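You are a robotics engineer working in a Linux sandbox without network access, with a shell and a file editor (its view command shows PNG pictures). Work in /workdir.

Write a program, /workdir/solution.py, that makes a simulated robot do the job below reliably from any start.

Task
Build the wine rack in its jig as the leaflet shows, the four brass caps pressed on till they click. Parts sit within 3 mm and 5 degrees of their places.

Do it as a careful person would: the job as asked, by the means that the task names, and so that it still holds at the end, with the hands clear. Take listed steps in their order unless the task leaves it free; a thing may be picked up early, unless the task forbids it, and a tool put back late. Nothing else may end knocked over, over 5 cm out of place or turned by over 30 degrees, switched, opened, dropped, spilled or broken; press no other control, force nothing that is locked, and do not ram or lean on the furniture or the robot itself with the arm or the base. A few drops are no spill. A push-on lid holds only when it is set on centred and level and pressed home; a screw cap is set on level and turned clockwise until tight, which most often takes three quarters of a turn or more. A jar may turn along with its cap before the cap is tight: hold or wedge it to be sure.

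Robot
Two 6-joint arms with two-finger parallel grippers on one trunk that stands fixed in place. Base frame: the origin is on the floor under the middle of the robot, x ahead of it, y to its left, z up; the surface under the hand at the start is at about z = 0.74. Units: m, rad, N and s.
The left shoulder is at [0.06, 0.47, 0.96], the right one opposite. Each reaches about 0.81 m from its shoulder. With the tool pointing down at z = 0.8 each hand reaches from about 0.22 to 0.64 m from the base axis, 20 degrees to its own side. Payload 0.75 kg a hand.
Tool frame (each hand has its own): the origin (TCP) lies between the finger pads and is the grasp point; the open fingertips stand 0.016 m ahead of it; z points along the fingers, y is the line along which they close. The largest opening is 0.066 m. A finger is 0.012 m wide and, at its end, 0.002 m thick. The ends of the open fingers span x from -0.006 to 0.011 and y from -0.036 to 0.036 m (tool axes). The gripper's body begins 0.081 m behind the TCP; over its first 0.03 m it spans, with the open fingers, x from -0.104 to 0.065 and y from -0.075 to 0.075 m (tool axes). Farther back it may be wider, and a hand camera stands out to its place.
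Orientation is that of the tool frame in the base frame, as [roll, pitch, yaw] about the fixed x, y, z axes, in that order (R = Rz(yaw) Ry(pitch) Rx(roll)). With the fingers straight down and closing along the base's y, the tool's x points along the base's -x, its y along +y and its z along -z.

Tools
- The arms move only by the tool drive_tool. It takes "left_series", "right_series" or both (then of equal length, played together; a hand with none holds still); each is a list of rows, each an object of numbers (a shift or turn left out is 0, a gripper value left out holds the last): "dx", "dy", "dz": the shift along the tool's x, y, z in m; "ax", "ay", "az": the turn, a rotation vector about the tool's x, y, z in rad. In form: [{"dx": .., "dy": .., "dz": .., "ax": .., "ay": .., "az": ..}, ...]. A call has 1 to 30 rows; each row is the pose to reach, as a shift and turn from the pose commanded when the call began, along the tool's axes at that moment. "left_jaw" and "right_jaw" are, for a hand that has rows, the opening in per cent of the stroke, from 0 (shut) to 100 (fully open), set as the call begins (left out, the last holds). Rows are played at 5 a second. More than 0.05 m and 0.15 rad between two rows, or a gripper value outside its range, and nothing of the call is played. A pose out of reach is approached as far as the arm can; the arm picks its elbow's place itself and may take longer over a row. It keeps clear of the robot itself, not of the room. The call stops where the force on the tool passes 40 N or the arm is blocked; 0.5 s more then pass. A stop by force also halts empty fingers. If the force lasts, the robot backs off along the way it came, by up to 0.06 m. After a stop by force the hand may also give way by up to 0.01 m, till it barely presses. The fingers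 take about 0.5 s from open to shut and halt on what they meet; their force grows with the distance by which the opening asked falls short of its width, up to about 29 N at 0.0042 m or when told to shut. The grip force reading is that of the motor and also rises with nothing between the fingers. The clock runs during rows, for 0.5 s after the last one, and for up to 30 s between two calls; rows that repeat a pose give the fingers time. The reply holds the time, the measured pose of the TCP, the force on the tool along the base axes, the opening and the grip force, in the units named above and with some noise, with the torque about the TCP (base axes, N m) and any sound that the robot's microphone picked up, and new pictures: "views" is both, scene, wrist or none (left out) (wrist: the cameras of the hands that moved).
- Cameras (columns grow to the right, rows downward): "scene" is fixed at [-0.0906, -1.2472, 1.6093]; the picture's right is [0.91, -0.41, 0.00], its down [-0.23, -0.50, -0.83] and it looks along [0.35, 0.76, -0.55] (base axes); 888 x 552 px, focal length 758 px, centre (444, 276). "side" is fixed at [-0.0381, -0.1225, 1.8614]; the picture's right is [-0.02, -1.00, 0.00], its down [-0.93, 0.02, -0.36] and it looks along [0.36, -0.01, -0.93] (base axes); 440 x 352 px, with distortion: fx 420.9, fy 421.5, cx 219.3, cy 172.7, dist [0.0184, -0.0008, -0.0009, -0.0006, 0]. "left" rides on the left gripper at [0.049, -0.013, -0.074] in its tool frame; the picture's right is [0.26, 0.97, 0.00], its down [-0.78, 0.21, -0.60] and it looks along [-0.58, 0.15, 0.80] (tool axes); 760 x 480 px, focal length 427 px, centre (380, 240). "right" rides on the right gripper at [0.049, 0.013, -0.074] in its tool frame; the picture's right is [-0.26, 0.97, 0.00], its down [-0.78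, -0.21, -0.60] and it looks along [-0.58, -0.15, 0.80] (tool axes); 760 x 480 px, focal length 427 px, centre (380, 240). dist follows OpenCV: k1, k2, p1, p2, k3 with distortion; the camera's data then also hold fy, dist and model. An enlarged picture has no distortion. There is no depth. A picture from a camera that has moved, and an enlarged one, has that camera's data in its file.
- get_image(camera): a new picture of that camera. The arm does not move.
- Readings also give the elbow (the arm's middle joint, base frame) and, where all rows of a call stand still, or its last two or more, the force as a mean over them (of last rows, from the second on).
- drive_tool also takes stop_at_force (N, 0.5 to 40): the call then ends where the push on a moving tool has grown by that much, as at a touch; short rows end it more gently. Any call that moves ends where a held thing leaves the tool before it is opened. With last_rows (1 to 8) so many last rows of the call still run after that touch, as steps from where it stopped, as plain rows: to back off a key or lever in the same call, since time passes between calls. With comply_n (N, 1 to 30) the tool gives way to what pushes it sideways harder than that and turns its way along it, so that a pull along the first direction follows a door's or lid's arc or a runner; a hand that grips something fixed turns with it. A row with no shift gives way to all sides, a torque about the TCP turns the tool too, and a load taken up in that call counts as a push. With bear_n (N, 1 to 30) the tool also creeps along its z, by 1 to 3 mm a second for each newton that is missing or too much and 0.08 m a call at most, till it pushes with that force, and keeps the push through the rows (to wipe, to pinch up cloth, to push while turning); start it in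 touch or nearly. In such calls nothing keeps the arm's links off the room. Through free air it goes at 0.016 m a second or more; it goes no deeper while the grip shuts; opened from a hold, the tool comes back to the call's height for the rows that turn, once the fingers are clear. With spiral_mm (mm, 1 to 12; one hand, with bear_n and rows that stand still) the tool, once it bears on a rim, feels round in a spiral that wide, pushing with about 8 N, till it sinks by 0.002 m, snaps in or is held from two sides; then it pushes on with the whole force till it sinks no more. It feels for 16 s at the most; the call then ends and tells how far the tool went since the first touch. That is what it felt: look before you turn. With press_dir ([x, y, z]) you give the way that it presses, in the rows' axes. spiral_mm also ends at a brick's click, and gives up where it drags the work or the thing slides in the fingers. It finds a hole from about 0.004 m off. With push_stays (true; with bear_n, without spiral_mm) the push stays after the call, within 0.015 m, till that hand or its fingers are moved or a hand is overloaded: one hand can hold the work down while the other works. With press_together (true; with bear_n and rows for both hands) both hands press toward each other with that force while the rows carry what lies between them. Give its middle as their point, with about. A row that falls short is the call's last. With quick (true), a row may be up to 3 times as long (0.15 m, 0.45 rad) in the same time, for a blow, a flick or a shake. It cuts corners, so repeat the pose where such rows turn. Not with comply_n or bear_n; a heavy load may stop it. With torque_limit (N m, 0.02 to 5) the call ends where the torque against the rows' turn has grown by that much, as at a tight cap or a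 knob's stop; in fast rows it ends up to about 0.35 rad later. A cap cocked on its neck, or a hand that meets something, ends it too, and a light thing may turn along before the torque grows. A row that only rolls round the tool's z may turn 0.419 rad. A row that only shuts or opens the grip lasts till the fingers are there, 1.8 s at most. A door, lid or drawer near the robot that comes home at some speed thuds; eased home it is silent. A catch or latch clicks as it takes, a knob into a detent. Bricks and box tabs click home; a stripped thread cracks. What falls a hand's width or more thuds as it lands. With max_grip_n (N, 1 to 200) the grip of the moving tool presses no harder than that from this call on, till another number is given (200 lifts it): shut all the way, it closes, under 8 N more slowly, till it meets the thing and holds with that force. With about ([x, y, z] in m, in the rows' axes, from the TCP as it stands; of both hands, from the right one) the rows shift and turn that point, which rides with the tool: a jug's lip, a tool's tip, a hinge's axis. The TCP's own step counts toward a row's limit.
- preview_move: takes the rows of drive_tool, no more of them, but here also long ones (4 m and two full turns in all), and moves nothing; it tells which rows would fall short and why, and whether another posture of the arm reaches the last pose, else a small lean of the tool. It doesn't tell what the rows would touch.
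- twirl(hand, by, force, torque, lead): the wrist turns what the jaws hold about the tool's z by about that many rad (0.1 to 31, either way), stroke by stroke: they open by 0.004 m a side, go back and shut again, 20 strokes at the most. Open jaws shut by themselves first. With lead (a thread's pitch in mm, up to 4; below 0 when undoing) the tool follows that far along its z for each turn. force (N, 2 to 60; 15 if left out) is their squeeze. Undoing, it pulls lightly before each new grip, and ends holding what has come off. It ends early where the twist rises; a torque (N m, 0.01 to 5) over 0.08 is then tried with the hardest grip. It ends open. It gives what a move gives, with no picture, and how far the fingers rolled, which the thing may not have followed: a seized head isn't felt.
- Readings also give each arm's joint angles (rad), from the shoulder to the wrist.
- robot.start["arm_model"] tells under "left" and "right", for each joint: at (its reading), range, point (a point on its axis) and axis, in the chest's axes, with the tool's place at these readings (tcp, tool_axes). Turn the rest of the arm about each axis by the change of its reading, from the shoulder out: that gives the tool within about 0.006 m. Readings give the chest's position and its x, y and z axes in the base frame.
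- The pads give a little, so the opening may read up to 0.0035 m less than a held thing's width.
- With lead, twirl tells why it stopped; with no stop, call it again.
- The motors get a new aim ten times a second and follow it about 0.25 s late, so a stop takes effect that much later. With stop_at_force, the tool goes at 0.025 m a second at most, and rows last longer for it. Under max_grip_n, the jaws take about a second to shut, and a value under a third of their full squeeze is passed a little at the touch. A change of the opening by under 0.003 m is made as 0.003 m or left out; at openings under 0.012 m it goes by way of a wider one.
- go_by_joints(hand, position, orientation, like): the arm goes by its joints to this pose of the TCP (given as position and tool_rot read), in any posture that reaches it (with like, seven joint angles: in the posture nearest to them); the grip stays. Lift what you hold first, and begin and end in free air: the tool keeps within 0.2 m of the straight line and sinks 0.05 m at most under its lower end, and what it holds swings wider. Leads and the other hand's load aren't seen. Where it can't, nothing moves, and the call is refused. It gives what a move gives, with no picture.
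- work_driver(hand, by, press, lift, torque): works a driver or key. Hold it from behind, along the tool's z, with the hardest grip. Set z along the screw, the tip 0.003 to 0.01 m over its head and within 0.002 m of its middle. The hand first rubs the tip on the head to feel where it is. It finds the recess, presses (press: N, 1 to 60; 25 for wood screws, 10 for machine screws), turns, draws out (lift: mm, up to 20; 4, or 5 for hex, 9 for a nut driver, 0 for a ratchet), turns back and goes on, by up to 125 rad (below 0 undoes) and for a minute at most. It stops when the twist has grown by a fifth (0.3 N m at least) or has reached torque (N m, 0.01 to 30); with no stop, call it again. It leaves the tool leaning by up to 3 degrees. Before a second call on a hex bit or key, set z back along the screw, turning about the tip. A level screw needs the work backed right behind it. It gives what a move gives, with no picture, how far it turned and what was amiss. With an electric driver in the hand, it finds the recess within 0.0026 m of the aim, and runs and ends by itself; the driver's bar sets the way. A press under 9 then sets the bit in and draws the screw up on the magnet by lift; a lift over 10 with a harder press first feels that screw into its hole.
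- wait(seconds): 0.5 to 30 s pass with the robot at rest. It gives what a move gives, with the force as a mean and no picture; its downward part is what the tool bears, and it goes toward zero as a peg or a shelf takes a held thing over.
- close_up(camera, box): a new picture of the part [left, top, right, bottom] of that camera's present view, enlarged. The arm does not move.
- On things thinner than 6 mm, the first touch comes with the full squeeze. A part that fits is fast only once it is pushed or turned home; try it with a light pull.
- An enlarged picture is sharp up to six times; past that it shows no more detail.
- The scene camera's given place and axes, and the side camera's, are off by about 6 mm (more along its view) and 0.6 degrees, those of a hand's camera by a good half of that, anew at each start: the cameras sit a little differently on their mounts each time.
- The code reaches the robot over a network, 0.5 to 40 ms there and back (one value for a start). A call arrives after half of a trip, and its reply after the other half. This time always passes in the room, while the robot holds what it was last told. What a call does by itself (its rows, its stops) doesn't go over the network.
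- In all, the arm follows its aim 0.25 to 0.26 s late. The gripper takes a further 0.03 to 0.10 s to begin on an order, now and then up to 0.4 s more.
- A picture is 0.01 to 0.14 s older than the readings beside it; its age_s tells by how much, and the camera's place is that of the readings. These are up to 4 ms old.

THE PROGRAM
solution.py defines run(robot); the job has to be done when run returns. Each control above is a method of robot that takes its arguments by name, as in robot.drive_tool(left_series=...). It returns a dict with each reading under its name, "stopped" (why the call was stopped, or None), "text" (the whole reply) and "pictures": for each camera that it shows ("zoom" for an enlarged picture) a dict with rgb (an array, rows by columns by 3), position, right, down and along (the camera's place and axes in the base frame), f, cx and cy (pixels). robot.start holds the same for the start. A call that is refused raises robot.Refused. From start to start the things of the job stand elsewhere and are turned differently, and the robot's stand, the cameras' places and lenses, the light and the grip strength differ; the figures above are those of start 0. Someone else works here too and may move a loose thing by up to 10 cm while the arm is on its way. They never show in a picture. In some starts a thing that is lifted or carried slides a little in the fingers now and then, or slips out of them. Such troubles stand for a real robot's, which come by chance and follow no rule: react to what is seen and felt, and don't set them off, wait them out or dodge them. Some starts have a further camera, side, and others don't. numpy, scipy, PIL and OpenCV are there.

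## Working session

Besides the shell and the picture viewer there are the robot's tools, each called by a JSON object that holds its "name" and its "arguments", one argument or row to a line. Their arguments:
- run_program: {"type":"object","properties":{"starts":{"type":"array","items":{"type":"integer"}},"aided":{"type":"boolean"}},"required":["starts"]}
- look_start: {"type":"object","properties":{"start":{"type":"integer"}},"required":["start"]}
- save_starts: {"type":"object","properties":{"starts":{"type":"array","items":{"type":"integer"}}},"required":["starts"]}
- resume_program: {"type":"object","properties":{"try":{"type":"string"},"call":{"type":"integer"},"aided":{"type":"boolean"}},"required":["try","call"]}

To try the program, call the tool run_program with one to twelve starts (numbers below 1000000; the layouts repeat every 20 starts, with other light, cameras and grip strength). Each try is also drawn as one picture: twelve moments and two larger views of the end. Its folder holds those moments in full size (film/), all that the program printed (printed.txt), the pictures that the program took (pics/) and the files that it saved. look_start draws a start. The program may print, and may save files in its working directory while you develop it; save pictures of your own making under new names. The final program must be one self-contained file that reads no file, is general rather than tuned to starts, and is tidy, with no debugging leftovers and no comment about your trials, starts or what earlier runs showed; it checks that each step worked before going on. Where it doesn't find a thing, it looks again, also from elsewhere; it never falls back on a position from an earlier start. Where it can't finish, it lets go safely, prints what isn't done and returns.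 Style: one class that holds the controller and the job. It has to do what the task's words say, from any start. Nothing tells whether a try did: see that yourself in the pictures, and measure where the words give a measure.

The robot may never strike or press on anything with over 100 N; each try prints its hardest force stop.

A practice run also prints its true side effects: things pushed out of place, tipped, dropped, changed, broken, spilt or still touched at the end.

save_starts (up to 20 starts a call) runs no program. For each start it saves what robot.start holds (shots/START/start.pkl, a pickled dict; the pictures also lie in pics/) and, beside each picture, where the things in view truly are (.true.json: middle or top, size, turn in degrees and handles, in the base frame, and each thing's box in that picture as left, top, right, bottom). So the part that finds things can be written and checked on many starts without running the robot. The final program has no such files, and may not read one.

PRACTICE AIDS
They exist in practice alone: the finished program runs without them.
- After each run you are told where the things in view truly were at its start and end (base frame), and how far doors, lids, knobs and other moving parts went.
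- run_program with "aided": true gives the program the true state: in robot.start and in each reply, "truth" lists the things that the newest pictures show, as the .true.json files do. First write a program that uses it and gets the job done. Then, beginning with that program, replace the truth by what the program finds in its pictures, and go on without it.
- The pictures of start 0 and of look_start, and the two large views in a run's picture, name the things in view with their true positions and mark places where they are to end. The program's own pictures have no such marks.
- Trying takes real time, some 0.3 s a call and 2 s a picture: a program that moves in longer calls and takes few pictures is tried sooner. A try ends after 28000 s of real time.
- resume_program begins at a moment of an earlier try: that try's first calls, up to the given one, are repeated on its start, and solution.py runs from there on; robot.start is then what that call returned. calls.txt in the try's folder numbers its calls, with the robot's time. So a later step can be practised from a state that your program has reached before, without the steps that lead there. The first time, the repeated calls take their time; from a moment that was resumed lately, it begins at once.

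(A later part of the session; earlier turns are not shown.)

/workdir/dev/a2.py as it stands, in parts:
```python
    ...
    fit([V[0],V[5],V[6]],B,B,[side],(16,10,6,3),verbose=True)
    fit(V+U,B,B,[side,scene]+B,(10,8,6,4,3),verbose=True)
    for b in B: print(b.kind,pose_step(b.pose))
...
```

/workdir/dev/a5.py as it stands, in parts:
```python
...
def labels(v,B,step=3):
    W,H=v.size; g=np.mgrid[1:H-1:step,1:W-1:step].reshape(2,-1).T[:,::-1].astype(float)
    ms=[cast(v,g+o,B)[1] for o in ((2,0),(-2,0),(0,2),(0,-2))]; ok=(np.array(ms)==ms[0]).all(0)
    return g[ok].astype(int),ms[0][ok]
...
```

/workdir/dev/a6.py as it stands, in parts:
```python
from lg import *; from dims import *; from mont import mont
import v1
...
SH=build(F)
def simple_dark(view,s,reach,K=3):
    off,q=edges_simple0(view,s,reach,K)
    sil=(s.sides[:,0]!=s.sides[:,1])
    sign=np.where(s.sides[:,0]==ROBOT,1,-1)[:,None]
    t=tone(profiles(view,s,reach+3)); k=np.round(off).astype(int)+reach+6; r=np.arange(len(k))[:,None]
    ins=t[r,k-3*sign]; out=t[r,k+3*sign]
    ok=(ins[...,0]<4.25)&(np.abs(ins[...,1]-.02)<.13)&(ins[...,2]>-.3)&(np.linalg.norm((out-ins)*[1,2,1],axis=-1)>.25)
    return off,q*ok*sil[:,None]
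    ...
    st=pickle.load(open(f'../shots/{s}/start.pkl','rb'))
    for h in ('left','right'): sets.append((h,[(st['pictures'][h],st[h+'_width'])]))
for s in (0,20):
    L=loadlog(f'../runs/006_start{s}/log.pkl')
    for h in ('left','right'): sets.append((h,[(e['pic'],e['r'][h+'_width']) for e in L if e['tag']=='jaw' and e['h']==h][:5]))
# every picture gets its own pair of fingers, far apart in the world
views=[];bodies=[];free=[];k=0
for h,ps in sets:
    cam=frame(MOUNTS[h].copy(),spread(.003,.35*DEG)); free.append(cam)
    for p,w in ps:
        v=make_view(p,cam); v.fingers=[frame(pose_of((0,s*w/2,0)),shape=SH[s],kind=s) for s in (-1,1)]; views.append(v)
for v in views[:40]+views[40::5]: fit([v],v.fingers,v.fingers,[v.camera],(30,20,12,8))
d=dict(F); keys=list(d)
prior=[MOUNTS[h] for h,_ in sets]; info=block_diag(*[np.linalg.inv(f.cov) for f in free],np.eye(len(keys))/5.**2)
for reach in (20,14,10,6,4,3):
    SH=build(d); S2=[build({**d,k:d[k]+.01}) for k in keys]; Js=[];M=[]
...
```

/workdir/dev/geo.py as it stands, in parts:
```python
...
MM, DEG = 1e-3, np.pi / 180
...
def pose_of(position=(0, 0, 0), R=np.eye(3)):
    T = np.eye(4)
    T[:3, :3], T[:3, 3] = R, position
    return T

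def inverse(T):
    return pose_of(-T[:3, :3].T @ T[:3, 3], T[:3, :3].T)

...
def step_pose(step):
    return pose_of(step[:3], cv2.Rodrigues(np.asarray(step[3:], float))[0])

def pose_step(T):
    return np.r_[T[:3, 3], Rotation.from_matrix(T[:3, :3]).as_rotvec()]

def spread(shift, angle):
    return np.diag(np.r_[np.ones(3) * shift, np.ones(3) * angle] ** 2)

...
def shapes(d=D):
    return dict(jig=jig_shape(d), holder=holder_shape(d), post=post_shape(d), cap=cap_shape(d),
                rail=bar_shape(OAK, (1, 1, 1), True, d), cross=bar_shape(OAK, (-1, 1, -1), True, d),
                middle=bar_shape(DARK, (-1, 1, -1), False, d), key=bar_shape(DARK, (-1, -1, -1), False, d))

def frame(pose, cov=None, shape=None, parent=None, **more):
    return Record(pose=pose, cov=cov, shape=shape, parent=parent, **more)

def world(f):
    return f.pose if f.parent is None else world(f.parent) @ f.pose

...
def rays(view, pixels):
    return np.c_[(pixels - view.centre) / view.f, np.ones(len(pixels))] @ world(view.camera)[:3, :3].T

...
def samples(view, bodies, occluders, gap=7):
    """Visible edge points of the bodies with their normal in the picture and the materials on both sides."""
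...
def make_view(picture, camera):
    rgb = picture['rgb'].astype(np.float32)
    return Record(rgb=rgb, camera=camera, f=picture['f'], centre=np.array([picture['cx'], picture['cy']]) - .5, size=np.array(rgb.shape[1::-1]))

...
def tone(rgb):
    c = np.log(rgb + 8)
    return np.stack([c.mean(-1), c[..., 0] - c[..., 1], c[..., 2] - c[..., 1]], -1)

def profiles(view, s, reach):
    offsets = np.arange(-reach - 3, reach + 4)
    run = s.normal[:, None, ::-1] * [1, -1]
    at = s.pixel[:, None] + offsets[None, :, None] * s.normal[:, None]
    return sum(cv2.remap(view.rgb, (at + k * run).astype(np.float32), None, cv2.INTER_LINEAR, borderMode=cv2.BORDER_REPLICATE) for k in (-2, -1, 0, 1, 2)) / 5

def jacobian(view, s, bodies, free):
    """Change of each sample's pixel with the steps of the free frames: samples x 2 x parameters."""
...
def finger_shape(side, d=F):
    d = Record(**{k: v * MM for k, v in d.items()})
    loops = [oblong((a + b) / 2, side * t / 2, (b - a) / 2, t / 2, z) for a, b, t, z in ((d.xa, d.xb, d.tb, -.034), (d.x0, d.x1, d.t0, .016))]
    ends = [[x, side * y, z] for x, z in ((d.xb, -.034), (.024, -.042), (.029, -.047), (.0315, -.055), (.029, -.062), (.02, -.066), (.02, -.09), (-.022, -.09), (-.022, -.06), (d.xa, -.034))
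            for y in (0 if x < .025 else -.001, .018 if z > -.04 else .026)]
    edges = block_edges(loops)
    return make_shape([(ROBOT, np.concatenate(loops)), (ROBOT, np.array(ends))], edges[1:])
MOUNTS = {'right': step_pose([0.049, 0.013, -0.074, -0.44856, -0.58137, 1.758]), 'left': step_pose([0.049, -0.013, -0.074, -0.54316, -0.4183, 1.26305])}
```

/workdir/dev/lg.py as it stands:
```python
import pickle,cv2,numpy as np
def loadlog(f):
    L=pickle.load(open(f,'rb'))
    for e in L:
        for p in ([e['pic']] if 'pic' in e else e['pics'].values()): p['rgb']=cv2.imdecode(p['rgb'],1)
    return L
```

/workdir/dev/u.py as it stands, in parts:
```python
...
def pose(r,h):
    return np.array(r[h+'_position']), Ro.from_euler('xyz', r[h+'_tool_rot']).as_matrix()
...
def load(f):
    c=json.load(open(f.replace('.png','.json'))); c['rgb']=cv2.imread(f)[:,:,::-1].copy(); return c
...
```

View /workdir/dev/m1.png

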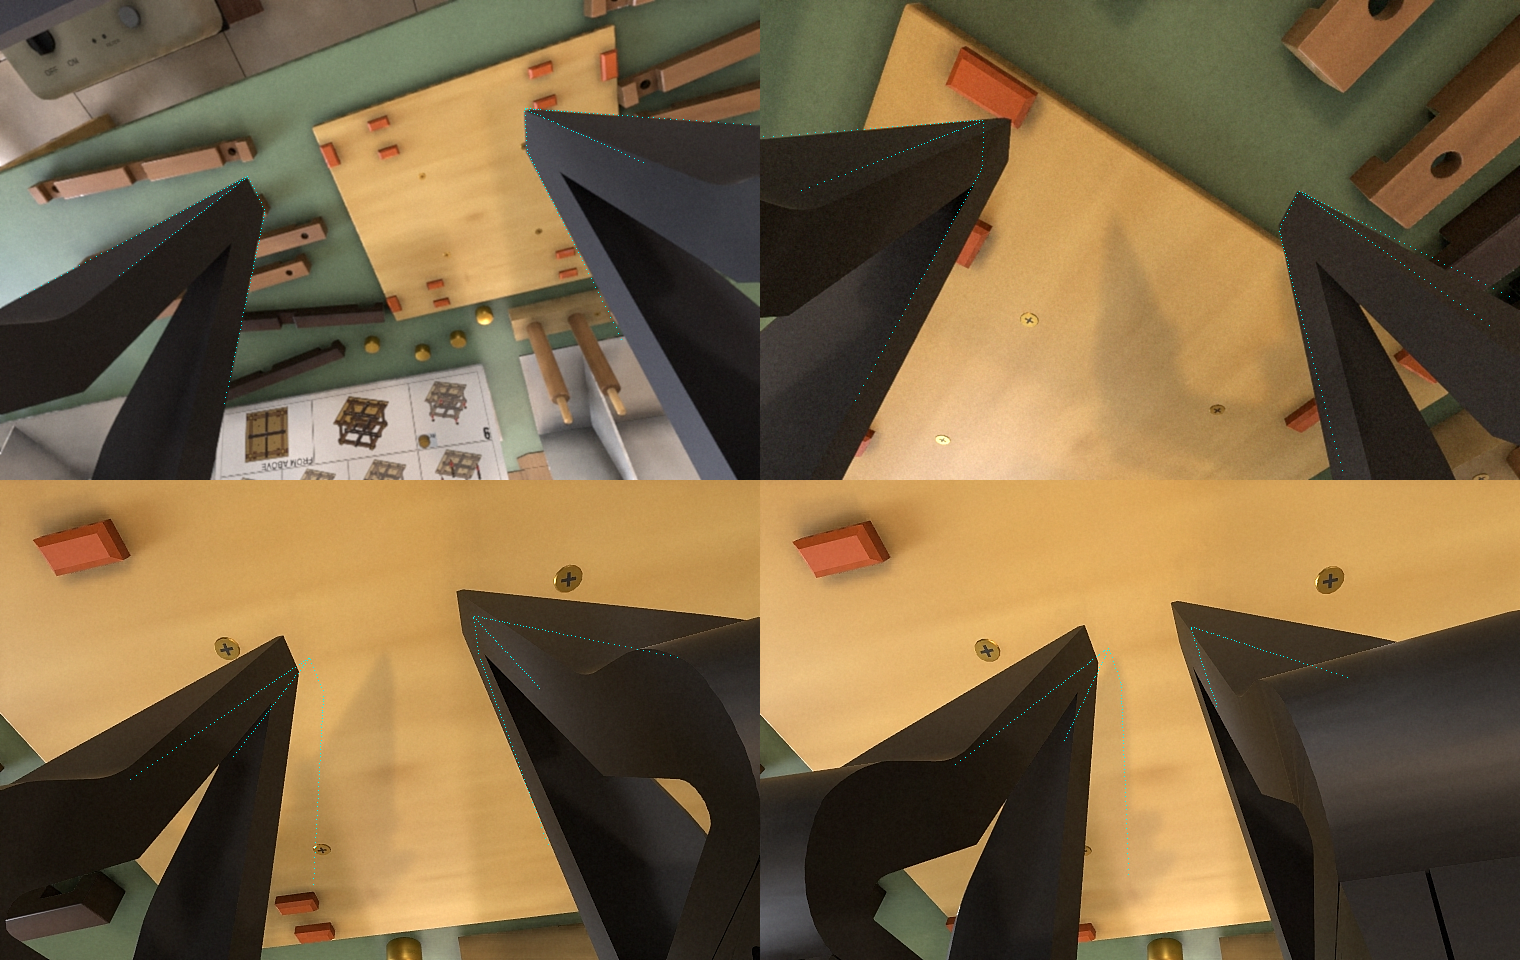

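```bash
cd /workdir/dev; sed -i 's/^F = dict.*/F = dict(x0=0., x1=10., t0=1.5, xa=-8.4, xb=22., tb=17.)/' geo.py; cat > v2.py <<'E'
from geo import *
from scipy.linalg import block_diag
from u import load
import pickle,os
MEAN=np.array([[0,0,0],[.5,.32,-.24],[.05,.41,-.13],[-.55,.3,.08],[0,.85,-.25],[0,.35,-.7],[-.5,.12,.25],[.7,.33,-.12],[.5,.15,.2]])
COV=np.array([np.diag(np.array(s)**2) for s in [[.3,.05,.07],[.25,.035,.06],[.4,.05,.09],[.3,.06,.08],[.3,.12,.12],[.4,.1,.2],[.3,.05,.1],[.2,.04,.06],[.3,.05,.08]]])
if os.path.exists('/workdir/dev/colours.pkl'): MEAN,COV=pickle.load(open('/workdir/dev/colours.pkl','rb'))
def colour_table():
    axes=[np.linspace(-1.6,1.6,48),np.linspace(-.4,1.2,64),np.linspace(-1.3,.7,64)]
    g=np.stack(np.meshgrid(*axes,indexing='ij'),-1)
    like=np.stack([(1+np.einsum('...i,ij,...j',g-m,np.linalg.inv(c),g-m)/6)**-4.5/np.sqrt(np.linalg.det(c)) for m,c in zip(MEAN,COV)],-1)
    return (like/(like.sum(-1,keepdims=True)+2)).astype(np.float32)
LUT=colour_table()
def materials(t,cast):
    k=np.clip(np.round((t-cast-[-1.6,-.4,-1.3])*[47/3.2,63/1.6,63/2.]).astype(int),0,[47,63,63])
    return LUT[k[...,0],k[...,1],k[...,2]]
def table_tone(rgb):
    t=tone(cv2.resize(rgb.astype(np.float32),None,fx=.2,fy=.2,interpolation=cv2.INTER_AREA)).reshape(-1,3)
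    t=t[t[:,0]>3.7]; g=-t[:,1]-.4*t[:,2]; c=np.median(t[g>np.percentile(g,96)],0)
    for _ in range(4): c=np.median(t[np.linalg.norm((t-c)/[.6,.07,.12],axis=1)<1],0)
    return c
def find_edges(view,s,reach,K=3):
    pr=profiles(view,s,reach); t=tone(pr)
    st=np.linalg.norm((t[:,3:-1]-t[:,1:-3])*[1,2.,1],axis=2)
    peak=(st[:,1:-1]>=st[:,:-2])&(st[:,1:-1]>st[:,2:])
    p=materials(tone((pr[:,1:]+pr[:,:-1])/2),view.camera.cast); r=np.arange(len(pr))
    a,b=p[r,:,s.sides[:,0]],p[r,:,s.sides[:,1]]; n=2*reach+1
    a0,a1,b0,b1=a[:,:n],a[:,5:],b[:,:n],b[:,5:]
    same=(s.sides[:,0]==s.sides[:,1])[:,None]
    fits=np.where(same,.1+.5*np.minimum(a0,a1),.1+.9*np.clip(a0-a1+b1-b0,0,1))
    sc=peak*fits*np.clip((st[:,1:-1]-.03)/.15,0,1)
    k=np.argsort(-sc,1)[:,:K]; r=r[:,None]
    g=np.linalg.norm(pr[:,3:-1]-pr[:,1:-3],axis=2)
    w=np.stack([g[r,k+1+o] for o in (-1,0,1)],-1)**2
    return k-reach+(w[...,2]-w[...,0])/np.maximum(w.sum(-1),1e-6)*1.3,sc[r,k]
def search(view,bodies,occ,free,fixed=(),rng=np.random.default_rng(0),n=1500):
    s=samples(view,bodies,occ,9); use=np.flatnonzero(s.sides[:,0]!=s.sides[:,1])
    if len(use)<10: return 0
    use=rng.permutation(use)[:350]
    J=jacobian(view,s,bodies,free)[use]; root=np.linalg.cholesky(block_diag(*[f.cov for f in free])); J=(J@root).astype(np.float32)
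    small=cv2.resize(view.rgb,None,fx=.5,fy=.5,interpolation=cv2.INTER_AREA); p=materials(tone(small),view.camera.cast)
    x=rng.normal(size=(n,len(root))).astype(np.float32); size=np.sqrt((J**2).sum((1,2)).mean())
    metric=np.einsum('nij,nik->jk',J,J)/len(J)
    for scale in np.geomspace(max(size/4,3),2.5,5):
        m=np.pad(cv2.GaussianBlur(p,(0,0),scale/3),((1,1),(1,1),(0,0)))
        at=(s.pixel[use]/2+.75).astype(np.float32)+(x@J.reshape(-1,len(root)).T).reshape(len(x),-1,2)/2; score=-.004*(x**2).sum(1)
        for side in (-1,1):
            q=np.clip(at+side*scale/2*s.normal[use]+.5,0,[m.shape[1]-1,m.shape[0]-1]).astype(int); k=(q[...,1]*m.shape[1]+q[...,0])*m.shape[2]
            score+=side*(m.take(k+s.sides[use,1])-m.take(k+s.sides[use,0])).mean(1)/2
        order=np.argsort(-score); best=x[order[0]]
        jitter=np.linalg.cholesky(np.linalg.inv(metric/(scale*.45)**2+np.eye(len(root))*3))
        x=(x[order[(rng.random(n//2)**2*n/25).astype(int)]]+rng.normal(size=(n//2,len(root)))@jitter.T).astype(np.float32); x[0]=best
    for f,step in zip(free,(root@best).reshape(-1,6)): f.pose=f.pose@step_pose(step)
    return score.max()
def fit(views,bodies,occ,free,reaches=(8,4,3),gap=7,verbose=False,prior=None,out=None):
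    prior=prior or [f.pose.copy() for f in free]; info=block_diag(*[np.linalg.inv(f.cov) for f in free])
    for reach in reaches:
        S=[(v,samples(v,bodies,occ,gap)) for v in views]; S=[(v,s) for v,s in S if len(s.point)]
        if not S: return 0
        M=[find_edges(v,s,reach) for v,s in S]
        J=np.concatenate([np.einsum('ij,ijk->ik',s.normal,jacobian(v,s,bodies,free)) for v,s in S])
        off=np.concatenate([m[0] for m in M]); q=np.concatenate([m[1] for m in M])
        x0=np.concatenate([pose_step(inverse(p)@f.pose) for p,f in zip(prior,free)]); x=np.zeros(len(x0))
        for sig in np.geomspace(reach*.7,max(.8,reach/5),8):
            r=off-(J@x)[:,None]; w=q*np.exp(-.5*(r/sig)**2); w=w/(w.sum(1,keepdims=True)+.2)
            W=w.sum(1)/max(sig,1)**2; y=(w*off).sum(1)/max(sig,1)**2
            H=(J*W[:,None]).T@J+info; x=np.linalg.solve(H,J.T@y-info@x0)
        for i,f in enumerate(free): f.pose=f.pose@step_pose(x[6*i:6*i+6])
        if verbose: print(reach,len(J),'support',w.sum(1).mean().round(2),'rms',np.sqrt((w*r*r).sum()/w.sum()).round(2))
    if out is not None: out.update(cov=np.linalg.inv(H),n=len(J),rms=np.sqrt((w*r*r).sum()/max(w.sum(),1e-9)))
    return w.sum(1).mean()
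from v1 import draw
E
python3 - <<'E'
s=open('a6.py').read()
s=s.replace("from lg import *; from dims import *; from mont import mont","from lg import *; from dims import *; from v2 import *; from mont import mont")
a=s.index('def simple_dark'); b=s.index('sets=[]')
s=s[:a]+"def simple_dark(v,s,reach):\n    o,q=find_edges(v,s,reach); return o,q*(s.sides[:,:1]!=s.sides[:,1:])\n"+s[b:]
s=s.replace("sets.append((h,[(st['pictures'][h],st[h+'_width'])]))","sets.append((h,[(st['pictures'][h],st[h+'_width'])],table_tone(st['pictures'][h]['rgb'])))")
s=s.replace("e['h']==h][:5]))","e['h']==h][:5],table_tone(load(f'../runs/006_start{s}/pics/000_{h}.png')['rgb'])))")
s=s.replace("for h,ps in sets:","for h,ps,tt in sets:").replace("spread(.003,.35*DEG))","spread(.0025,.3*DEG),cast=tt)").replace("for h,_ in sets","for h,_,_ in sets")
s=s.replace("fit([v],v.fingers,v.fingers,[v.camera],(30,20,12,8))","p=[v.camera.pose.copy()]; print(round(search(v,v.fingers,v.fingers,[v.camera]),2),round(fit([v],v.fingers,v.fingers,[v.camera],(10,6),prior=p),2),end='; ')")
s=s.replace("(20,14,10,6,4,3)","(10,8,6,4,3)")
s+="\nprint(np.array([t for _,_,t in sets]).round(2).tolist()); pickle.dump([f.pose for f in free],open('mounts.pkl','wb'))"
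open('a6.py','w').write(s)
E
time python3 a6.py
```

```text
0.33 0.61; 0.24 0.62; 0.28 0.63; 0.33 0.64; 0.26 0.6; 0.25 0.58; 0.32 0.66; 0.31 0.63; 0.3 0.69; 0.43 0.66; 0.32 0.6; 0.25 0.55; 0.29 0.6; 0.31 0.63; 0.2 0.56; 0.29 0.58; 0.32 0.67; 0.3 0.59; 0.26 0.53; 0.28 0.55; 0.19 0.43; 0.29 0.61; 0.31 0.62; 0.17 0.52; 0.27 0.6; 0.29 0.52; 0.36 0.65; 0.34 0.67; 0.32 0.6; 0.31 0.63; 0.35 0.65; 0.34 0.63; 0.26 0.64; 0.24 0.61; 0.32 0.66; 0.27 0.55; 0.31 0.57; 0.3 0.61; 0.36 0.62; 0.17 0.27; 0.23 0.47; 0.06 0.19; 0.23 0.5; 0.04 0.34; 10 12393 0.45 1.11 {'x0': -0.33, 'x1': 9.83, 't0': 1.19, 'xa': -8.8, 'xb': 21.4, 'tb': 17.95}
8 12426 0.44 0.91 {'x0': -0.31, 'x1': 9.9, 't0': 0.96, 'xa': -8.85, 'xb': 21.58, 'tb': 17.35}
6 12403 0.42 0.76 {'x0': -0.25, 'x1': 9.97, 't0': 0.79, 'xa': -8.91, 'xb': 21.91, 'tb': 16.34}
4 12348 0.37 0.58 {'x0': 0.03, 'x1': 10.31, 't0': 0.17, 'xa': -9.2, 'xb': 22.12, 'tb': 16.16}
3 12391 0.37 0.54 {'x0': 0.23, 'x1': 10.64, 't0': -0.69, 'xa': -9.46, 'xb': 22.04, 'tb': 16.66}
[-0.1 -0.1  1.3  0.1  0.   0.1] [2.3 2.4 2.4 0.2 0.3 0.3]
[[ 0.1 -1.   2.1  0.3 -0.5 -0.6]
 [-2.5 -2.1  0.5 -0.3  0.6  0.3]] [[-0.6 -2.4  2.5  0.4  0.2 -0.6]
 [ 0.7 -3.5  4.   0.4  0.4  0.3]
 [ 3.6 -0.4 -8.1  0.1  0.7 -0.2]
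 [ 0.3 -2.2  4.4  0.3 -0.2  0.7]]
[0.3 0.3 0.3 0.1 0.2 0.1 0.4 0.4 0.2 0.4 0.4 0.3]
[[4.329999923706055, -0.03999999910593033, -0.3400000035762787], [4.300000190734863, -0.07000000029802322, -0.30000001192092896], [4.199999809265137, -0.07999999821186066, -0.25999999046325684], [4.429999828338623, -0.10000000149011612, -0.2199999988079071], [4.309999942779541, -0.05000000074505806, -0.3400000035762787], [4.309999942779541, -0.05000000074505806, -0.33000001311302185], [4.230000019073486, -0.07000000029802322, -0.2800000011920929], [4.289999961853027, -0.07000000029802322, -0.25], [4.21999979019165, -0.10000000149011612, -0.25999999046325684], [4.289999961853027, -0.10000000149011612, -0.25], [4.329999923706055, -0.029999999329447746, -0.3199999928474426], [4.289999961853027, -0.019999999552965164, -0.3100000023841858], [4.440000057220459, -0.10999999940395355, -0.27000001072883606], [4.320000171661377, -0.09000000357627869, -0.2800000011920929], [4.440000057220459, -0.019999999552965164, -0.3499999940395355], [4.349999904632568, -0.05999999865889549, -0.3100000023841858], [4.46999979019165, -0.07999999821186066, -0.25999999046325684], [4.340000152587891, -0.10000000149011612, -0.2199999988079071], [4.269999980926514, -0.10000000149011612, -0.2800000011920929], [4.429999828338623, -0.05999999865889549, -0.27000001072883606], [4.239999771118164, -0.07000000029802322, -0.36000001430511475], [4.670000076293945, -0.07999999821186066, -0.3199999928474426], [4.360000133514404, -0.12999999523162842, -0.27000001072883606], [4.389999866485596, -0.10999999940395355, -0.23000000417232513], [4.309999942779541, -0.10000000149011612, -0.3100000023841858], [4.110000133514404, -0.07000000029802322, -0.3199999928474426], [4.199999809265137, -0.10000000149011612, -0.3100000023841858], [4.260000228881836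, -0.12999999523162842, -0.2800000011920929], [4.25, -0.09000000357627869, -0.23000000417232513], [4.210000038146973, -0.09000000357627869, -0.23999999463558197], [4.590000152587891, -0.12999999523162842, -0.2199999988079071], [4.510000228881836, -0.14000000059604645, -0.15000000596046448], [4.369999885559082, -0.17000000178813934, -0.25999999046325684], [4.260000228881836, -0.11999999731779099, -0.25], [4.550000190734863, -0.07999999821186066, -0.28999999165534973], [4.329999923706055, -0.07000000029802322, -0.27000001072883606], [4.190000057220459, -0.03999999910593033, -0.3400000035762787], [4.159999847412109, -0.03999999910593033, -0.33000001311302185], [4.380000114440918, -0.10999999940395355, -0.2800000011920929], [4.25, -0.07000000029802322, -0.2800000011920929], [4.329999923706055, -0.03999999910593033, -0.3400000035762787], [4.300000190734863, -0.07000000029802322, -0.30000001192092896], [4.170000076293945, -0.09000000357627869, -0.30000001192092896], [4.179999828338623, -0.11999999731779099, -0.25999999046325684]]
real	0m14.289s
user	0m17.680s
sys	0m3.269s
```

```bash
cd /workdir/dev; sed -i 's/^F = dict.*/F = dict(x0=-.3, x1=9.8, t0=1.3, xa=-8.8, xb=21.4, tb=17.9)/' geo.py; cat > a7.py <<'E'
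from lg import *; from a5 import scene_of,labels; from v2 import *; from mont import mont; from u import pose
import sys,time
np.set_printoptions(precision=1,suppress=True,linewidth=160)
SH=shapes(); FS={s:finger_shape(s) for s in (-1,1)}
B,_,_,_=pickle.load(open('s1.pkl','rb'))
for b in B: b.shape=SH[b.kind]
B[0].pose=pose_of((.415,-.135,.748))
def localise(s):
    L=loadlog(f'../runs/006_start{s}/log.pkl'); out=[]; st=[]
    for h in ('right','left'):
        hand=frame(np.eye(4),spread(.006,3.5*DEG)); p=load(f'../runs/006_start{s}/pics/000_{h}.png')
        cam=frame(MOUNTS[h].copy(),spread(.0025,.3*DEG),parent=hand,cast=table_tone(p['rgb']))
        fing=[frame(pose_of((0,k*.033,0)),shape=FS[k],parent=hand) for k in (-1,1)]
        v=make_view(p,cam); search(v,fing,fing,[cam]); fit([v],fing,fing,[cam],(10,6,4),prior=[MOUNTS[h]]); print(h,(cam.pose-MOUNTS[h])[:3,3]*1e3)
        for e in L:
            if e['h']!=h or e['tag'] not in('pose','step'): continue
            t=time.time(); T=pose_of(*pose(e['r'],h)); v=make_view(e['pic'],cam); best=(-1,)
            for k in range(3):
                hand.pose=T.copy(); sc=search(v,B,B+fing,[hand]); o={}; sup=fit([v],B,B+fing,[hand],(10,6,4,3),prior=[T],out=o)
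                if sup>best[0]: best=(sup,sc,hand.pose.copy(),o)
                if sup>.55: break
            sup,sc,hand.pose,o=best
            d=hand.pose@inverse(T)
            if '-v' in sys.argv: print(h[0],e['tag'],k,round(sc,2),round(sup,2),o['n'],round(o['rms'],2),(hand.pose-T)[:3,3]*1e3,pose_step(d)[3:]/DEG,pose_step(inverse(T)@hand.pose)[3:]/DEG,round(time.time()-t,1))
            out.append(dict(h=h,r=e['r'],tag=e['tag'],T=hand.pose.copy(),sup=sup,cov=o['cov'],mount=cam.pose,pic=e['pic'],cast=cam.cast))
            if sup>.5:
                g,m=labels(v,B+fing,6); t=tone(cv2.blur(v.rgb,(2,2)))[g[:,1],g[:,0]]-cam.cast
                r=rays(v,g); oo=world(cam)[:3,3]; P=oo+r*((.74-oo[2])/r[:,2])[:,None]
                m[(m==0)&~((P[:,0]>.24)&(P[:,0]<.6)&(abs(P[:,1]+.15)<.45)&(r[:,2]<0))]=-1
                st.append((t,m))
    return out,st
if __name__=='__main__':
  for s in (0,20):
    out,st=localise(s); pickle.dump(([{k:v for k,v in o.items() if k!='pic'} for o in out],st),open(f'loc{s}.pkl','wb')); print(s,np.sort([o['sup'] for o in out]).round(2).tolist())
E
time python3 a7.py -v > a7.out; head -60 a7.out | sed 's/  */ /g'; grep -E '^(0|20) ' a7.out
```

```text
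right [-2.3 -4. -0.3]
r pose 0 0.49 0.68 416 0.63 [ 0. 3. -1.8] [-0.3 -0.3 2.3] [ 0.4 -0.4 -2.3] 0.4
r pose 0 0.5 0.67 409 0.6 [-1.3 4.4 -2.2] [-0.3 -1.7 2.1] [ 1.6 -1. -2. ] 0.5
r pose 0 0.47 0.66 454 0.62 [-2. 4.1 -2.1] [ 0.9 -1.8 2.1] [ 1.9 -0.8 -2.1] 0.5
r pose 0 0.54 0.7 233 0.53 [-2.1 3.2 -2.3] [ 1.9 -1.1 2.1] [ 2.1 -0.4 -2.1] 0.4
r pose 0 0.51 0.71 212 0.63 [-2.5 1.7 -1.9] [ 2.5 -0.4 1.7] [ 2.4 0.1 -1.8] 0.4
r pose 0 0.41 0.63 429 0.55 [ 0.8 3.1 -2.1] [-0.5 0.9 1.9] [ 1. 0.2 -1.9] 0.5
r pose 0 0.42 0.58 702 0.6 [-0.2 1.9 -1.8] [0.7 1.2 1.9] [ 1.2 0.6 -1.9] 0.6
r pose 0 0.44 0.69 418 0.53 [-3.3 4. -2.4] [-2.1 -1. 0. ] [ 1.6 -0.6 -1.6] 0.5
r pose 0 0.5 0.68 728 0.52 [-4. 3.7 -2.7] [-0.8 -1.6 1.4] [ 1.8 0. -1.5] 0.4
r pose 0 0.48 0.69 476 0.55 [-0.1 3.6 -1.1] [ 0. -0.3 2.4] [ 0.4 -0. -2.4] 0.4
r pose 0 0.6 0.71 1150 0.49 [-1.4 3.6 -1.1] [-0.2 -0.9 2.1] [ 1.7 -0.1 -1.5] 0.5
r pose 0 0.57 0.7 1430 0.51 [ 0.4 -0.2 1.1] [-0.8 -2.4 1.9] [ 2.3 0.1 -2.2] 0.5
r pose 0 0.52 0.7 1074 0.59 [-2.6 0.7 -1. ] [1.1 0.5 2.2] [ 2. 0.3 -1.6] 0.7
r pose 0 0.5 0.7 738 0.57 [-2.7 5. -2.1] [ 0.3 -1.1 2.3] [ 1.4 -0.9 -2. ] 0.5
r pose 0 0.54 0.67 803 0.51 [-1.1 2.5 -0.4] [0. 1.2 2.2] [ 0.8 0.6 -2.3] 0.5
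r pose 0 0.43 0.63 755 0.5 [ 0.6 1.2 -2.1] [0.1 1.5 1.8] [ 0.8 0.7 -2.1] 0.4
r pose 0 0.51 0.7 532 0.63 [ 1.6 4.2 -1.1] [-0.9 -0.1 2.1] [ 1.2 -0.2 -1.9] 0.3
r pose 0 0.54 0.7 565 0.51 [-3. 4.4 -1.1] [ 1. -1.5 2. ] [ 1.8 -0.9 -1.9] 0.4
r pose 0 0.45 0.65 823 0.62 [-2. 1.4 -0.9] [ 1.7 -2.6 1.1] [ 2.4 0.2 -2.3] 0.5
r pose 0 0.44 0.6 674 0.48 [-1.6 2. -2.6] [1.1 2.3 1.3] [ 1.1 0.9 -2.5] 0.6
r pose 0 0.34 0.58 638 0.45 [-1.8 3. -1.9] [-0.6 2. 1.6] [ 1.4 0.8 -2. ] 0.6
r step 0 0.36 0.6 670 0.47 [-2.4 3.3 -1.8] [-0.4 1.7 1.8] [ 1.1 0.8 -2.1] 0.5
r step 0 0.35 0.6 709 0.47 [-2.2 3.7 -0.8] [-0.3 1.7 1.9] [ 1. 0.9 -2.2] 0.5
r step 0 0.37 0.6 645 0.47 [-2.8 2.8 -1.5] [-0.3 1.6 1.8] [ 1. 0.9 -2.1] 0.4
r step 0 0.35 0.59 677 0.45 [-2.4 3.6 -1.3] [-0.4 1.7 1.9] [ 1. 0.8 -2.2] 0.5
r step 0 0.37 0.61 780 0.53 [-2.7 3.1 -0.6] [-0.3 1.7 1.9] [ 1. 0.9 -2.2] 0.5
r step 0 0.35 0.6 678 0.43 [-2.4 3.6 -1.3] [-0.3 1.7 1.8] [ 1. 0.9 -2.2] 0.4
r pose 0 0.51 0.68 618 0.57 [ 1.7 4.6 -0.3] [-1.1 -0.6 2. ] [ 1.1 -0.4 -2.1] 0.4
r pose 0 0.54 0.68 679 0.59 [-1.6 1.5 -0.6] [ 1.8 -2. 1.6] [ 2.4 0.4 -2. ] 0.4
r pose 0 0.44 0.65 616 0.59 [-0.4 4.6 -2.6] [-0.3 1. 2. ] [ 0.9 0.3 -2.1] 0.6
r pose 0 0.6 0.71 992 0.47 [2.3 2.1 2.4] [-1.4 0.5 1.7] [ 1. -0. -2.] 0.4
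r pose 0 0.52 0.65 611 0.57 [-1. 4.5 -0.5] [ 0.4 -1.7 2. ] [ 1.7 -0.6 -1.9] 0.3
r pose 0 0.49 0.68 771 0.51 [ 0.4 5.4 -1.1] [-0.5 -1.5 2.5] [ 1.6 -0.7 -2.3] 0.4
r pose 0 0.58 0.71 1287 0.49 [0.7 3.1 0.7] [-0.6 -1.6 2.1] [ 1.8 -0.4 -2.1] 0.5
r pose 0 0.48 0.64 775 0.53 [ 1. 3.8 -0.9] [-0.5 0.8 2.1] [ 1. 0.3 -2.1] 0.7
r pose 0 0.52 0.65 638 0.59 [-3.2 3.9 -1.8] [ 0.2 -2.1 1.4] [ 2.1 -0.2 -1.3] 0.6
r pose 0 0.54 0.67 959 0.56 [-2.8 3.8 -1.1] [ 1. -2.1 2. ] [ 1.9 -0.9 -2.2] 0.7
r pose 0 0.5 0.64 1062 0.49 [-0.2 5.4 -2.3] [-0.2 0.7 2.3] [ 0.6 -0.1 -2.3] 0.8
r pose 0 0.54 0.66 918 0.52 [-1.7 2. -0.4] [ 1. -0.6 2.4] [ 1.8 0.5 -1.9] 0.4
r step 0 0.56 0.65 987 0.54 [-1.5 1.7 -0.3] [ 1.3 -0.4 2.4] [ 2. 0.3 -1.9] 0.5
r step 0 0.55 0.65 997 0.53 [-1.4 2.1 -0.3] [ 1. -0.4 2.5] [ 1.8 0.3 -2. ] 0.4
r step 0 0.55 0.67 1086 0.51 [-1.3 1.7 -0.6] [ 1.1 -0.5 2.5] [ 1.9 0.4 -2. ] 0.7
r step 0 0.57 0.65 921 0.52 [-1.3 1.8 -0.4] [ 1. -0.6 2.5] [ 1.9 0.5 -2. ] 0.5
r step 0 0.54 0.66 915 0.53 [-1.6 2.4 -0.4] [ 1.1 -0.5 2.5] [ 1.9 0.3 -2. ] 0.5
r step 0 0.56 0.66 920 0.52 [-1.8 2.1 -0.3] [ 1.1 -0.5 2.5] [ 1.9 0.4 -2. ] 0.5
r pose 0 0.52 0.65 977 0.52 [-1.4 0.5 -1. ] [ 1.4 -2.4 1.6] [ 2.1 0.4 -2.3] 0.5
r pose 0 0.57 0.71 1060 0.47 [ 0.4 3.8 -1.5] [-0.6 0.2 2. ] [ 0.8 -0.3 -1.9] 0.6
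r pose 0 0.52 0.67 1022 0.57 [ 0.2 3.2 -0.5] [-0.6 -1.1 1.8] [ 1.3 -0.4 -1.8] 0.7
r pose 0 0.53 0.65 1043 0.53 [-0.5 -0.6 0.6] [ 0.1 -2.8 1.4] [ 2.2 0.5 -2.3] 0.6
r pose 0 0.49 0.66 850 0.62 [-1.1 5.4 -2. ] [ 0.3 -0.4 2.3] [ 1.1 -0.5 -2.1] 0.4
r pose 0 0.59 0.69 841 0.47 [ 1.8 2. -1.6] [-0.2 -1. 2.7] [ 1.3 -0.6 -2.5] 0.4
r pose 0 0.55 0.68 741 0.57 [-3. 1.7 -1.6] [ 1.2 -1. 1.8] [ 2.2 -0. -1.1] 0.6
r pose 0 0.49 0.67 929 0.57 [ 0.4 4.9 -0.5] [-0.3 -1.4 2.5] [ 1.3 -0.7 -2.4] 0.5
r pose 0 0.5 0.65 705 0.63 [ 1.7 0.6 -0.8] [-0.9 -0.7 2.5] [ 0.8 -0.3 -2.6] 0.4
r pose 0 0.57 0.66 621 0.49 [-0.4 0.5 0.6] [1.8 0.8 2.1] [ 1.5 1.2 -2.1] 0.3
r pose 0 0.57 0.69 1269 0.5 [-0.7 3. 1. ] [ 0.2 -2. 2. ] [ 2. -0.5 -2. ] 0.7
r pose 0 0.52 0.65 670 0.58 [-1.9 3.2 -0.7] [ 0.9 -1.7 2.3] [ 1.9 -0.7 -2.2] 0.6
r step 0 0.52 0.66 707 0.59 [-1.5 3.5 -1.4] [ 0.9 -1.6 2.4] [ 1.8 -0.6 -2.3] 0.6
r step 0 0.51 0.65 673 0.58 [-1.4 3.5 -1.6] [ 0.9 -1.6 2.3] [ 1.8 -0.7 -2.2] 0.6
0 [0.58, 0.58, 0.59, 0.6, 0.6, 0.6, 0.6, 0.6, 0.61, 0.61, 0.61, 0.62, 0.62, 0.63, 0.63, 0.63, 0.63, 0.63, 0.63, 0.63, 0.64, 0.64, 0.64, 0.64, 0.64, 0.65, 0.65, 0.65, 0.65, 0.65, 0.65, 0.65, 0.65, 0.65, 0.65, 0.65, 0.65, 0.65, 0.65, 0.65, 0.65, 0.65, 0.65, 0.65, 0.65, 0.66, 0.66, 0.66, 0.66, 0.66, 0.66, 0.66, 0.66, 0.66, 0.66, 0.66, 0.66, 0.66, 0.66, 0.67, 0.67, 0.67, 0.67, 0.67, 0.67, 0.67, 0.67, 0.67, 0.67, 0.67, 0.67, 0.67, 0.67, 0.67, 0.67, 0.67, 0.67, 0.67, 0.68, 0.68, 0.68, 0.68, 0.68, 0.68, 0.68, 0.68, 0.68, 0.68, 0.68, 0.68, 0.68, 0.68, 0.68, 0.69, 0.69, 0.69, 0.69, 0.69, 0.69, 0.69, 0.69, 0.7, 0.7, 0.7, 0.7, 0.7, 0.7, 0.7, 0.7, 0.7, 0.71, 0.71, 0.71, 0.71, 0.71, 0.71, 0.71]
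20 [0.56, 0.6, 0.6, 0.61, 0.61, 0.61, 0.61, 0.61, 0.61, 0.61, 0.62, 0.62, 0.62, 0.62, 0.62, 0.62, 0.62, 0.63, 0.63, 0.63, 0.63, 0.63, 0.63, 0.63, 0.63, 0.63, 0.63, 0.63, 0.63, 0.63, 0.63, 0.63, 0.63, 0.63, 0.63, 0.64, 0.64, 0.64, 0.64, 0.64, 0.64, 0.64, 0.65, 0.65, 0.65, 0.65, 0.65, 0.65, 0.65, 0.65, 0.65, 0.65, 0.65, 0.65, 0.65, 0.65, 0.65, 0.65, 0.65, 0.66, 0.66, 0.66, 0.66, 0.66, 0.66, 0.66, 0.66, 0.66, 0.66, 0.66, 0.66, 0.67, 0.67, 0.67, 0.67, 0.67, 0.67, 0.67, 0.67, 0.67, 0.67, 0.67, 0.67, 0.67, 0.67, 0.67, 0.67, 0.67, 0.67, 0.67, 0.67, 0.67, 0.67, 0.68, 0.68, 0.68, 0.68, 0.68, 0.68, 0.68, 0.68, 0.68, 0.68, 0.68, 0.69, 0.69, 0.69, 0.69, 0.69, 0.69, 0.69, 0.7, 0.7, 0.7, 0.71, 0.71, 0.71]
real	3m17.643s
user	4m7.419s
sys	0m5.149s
```

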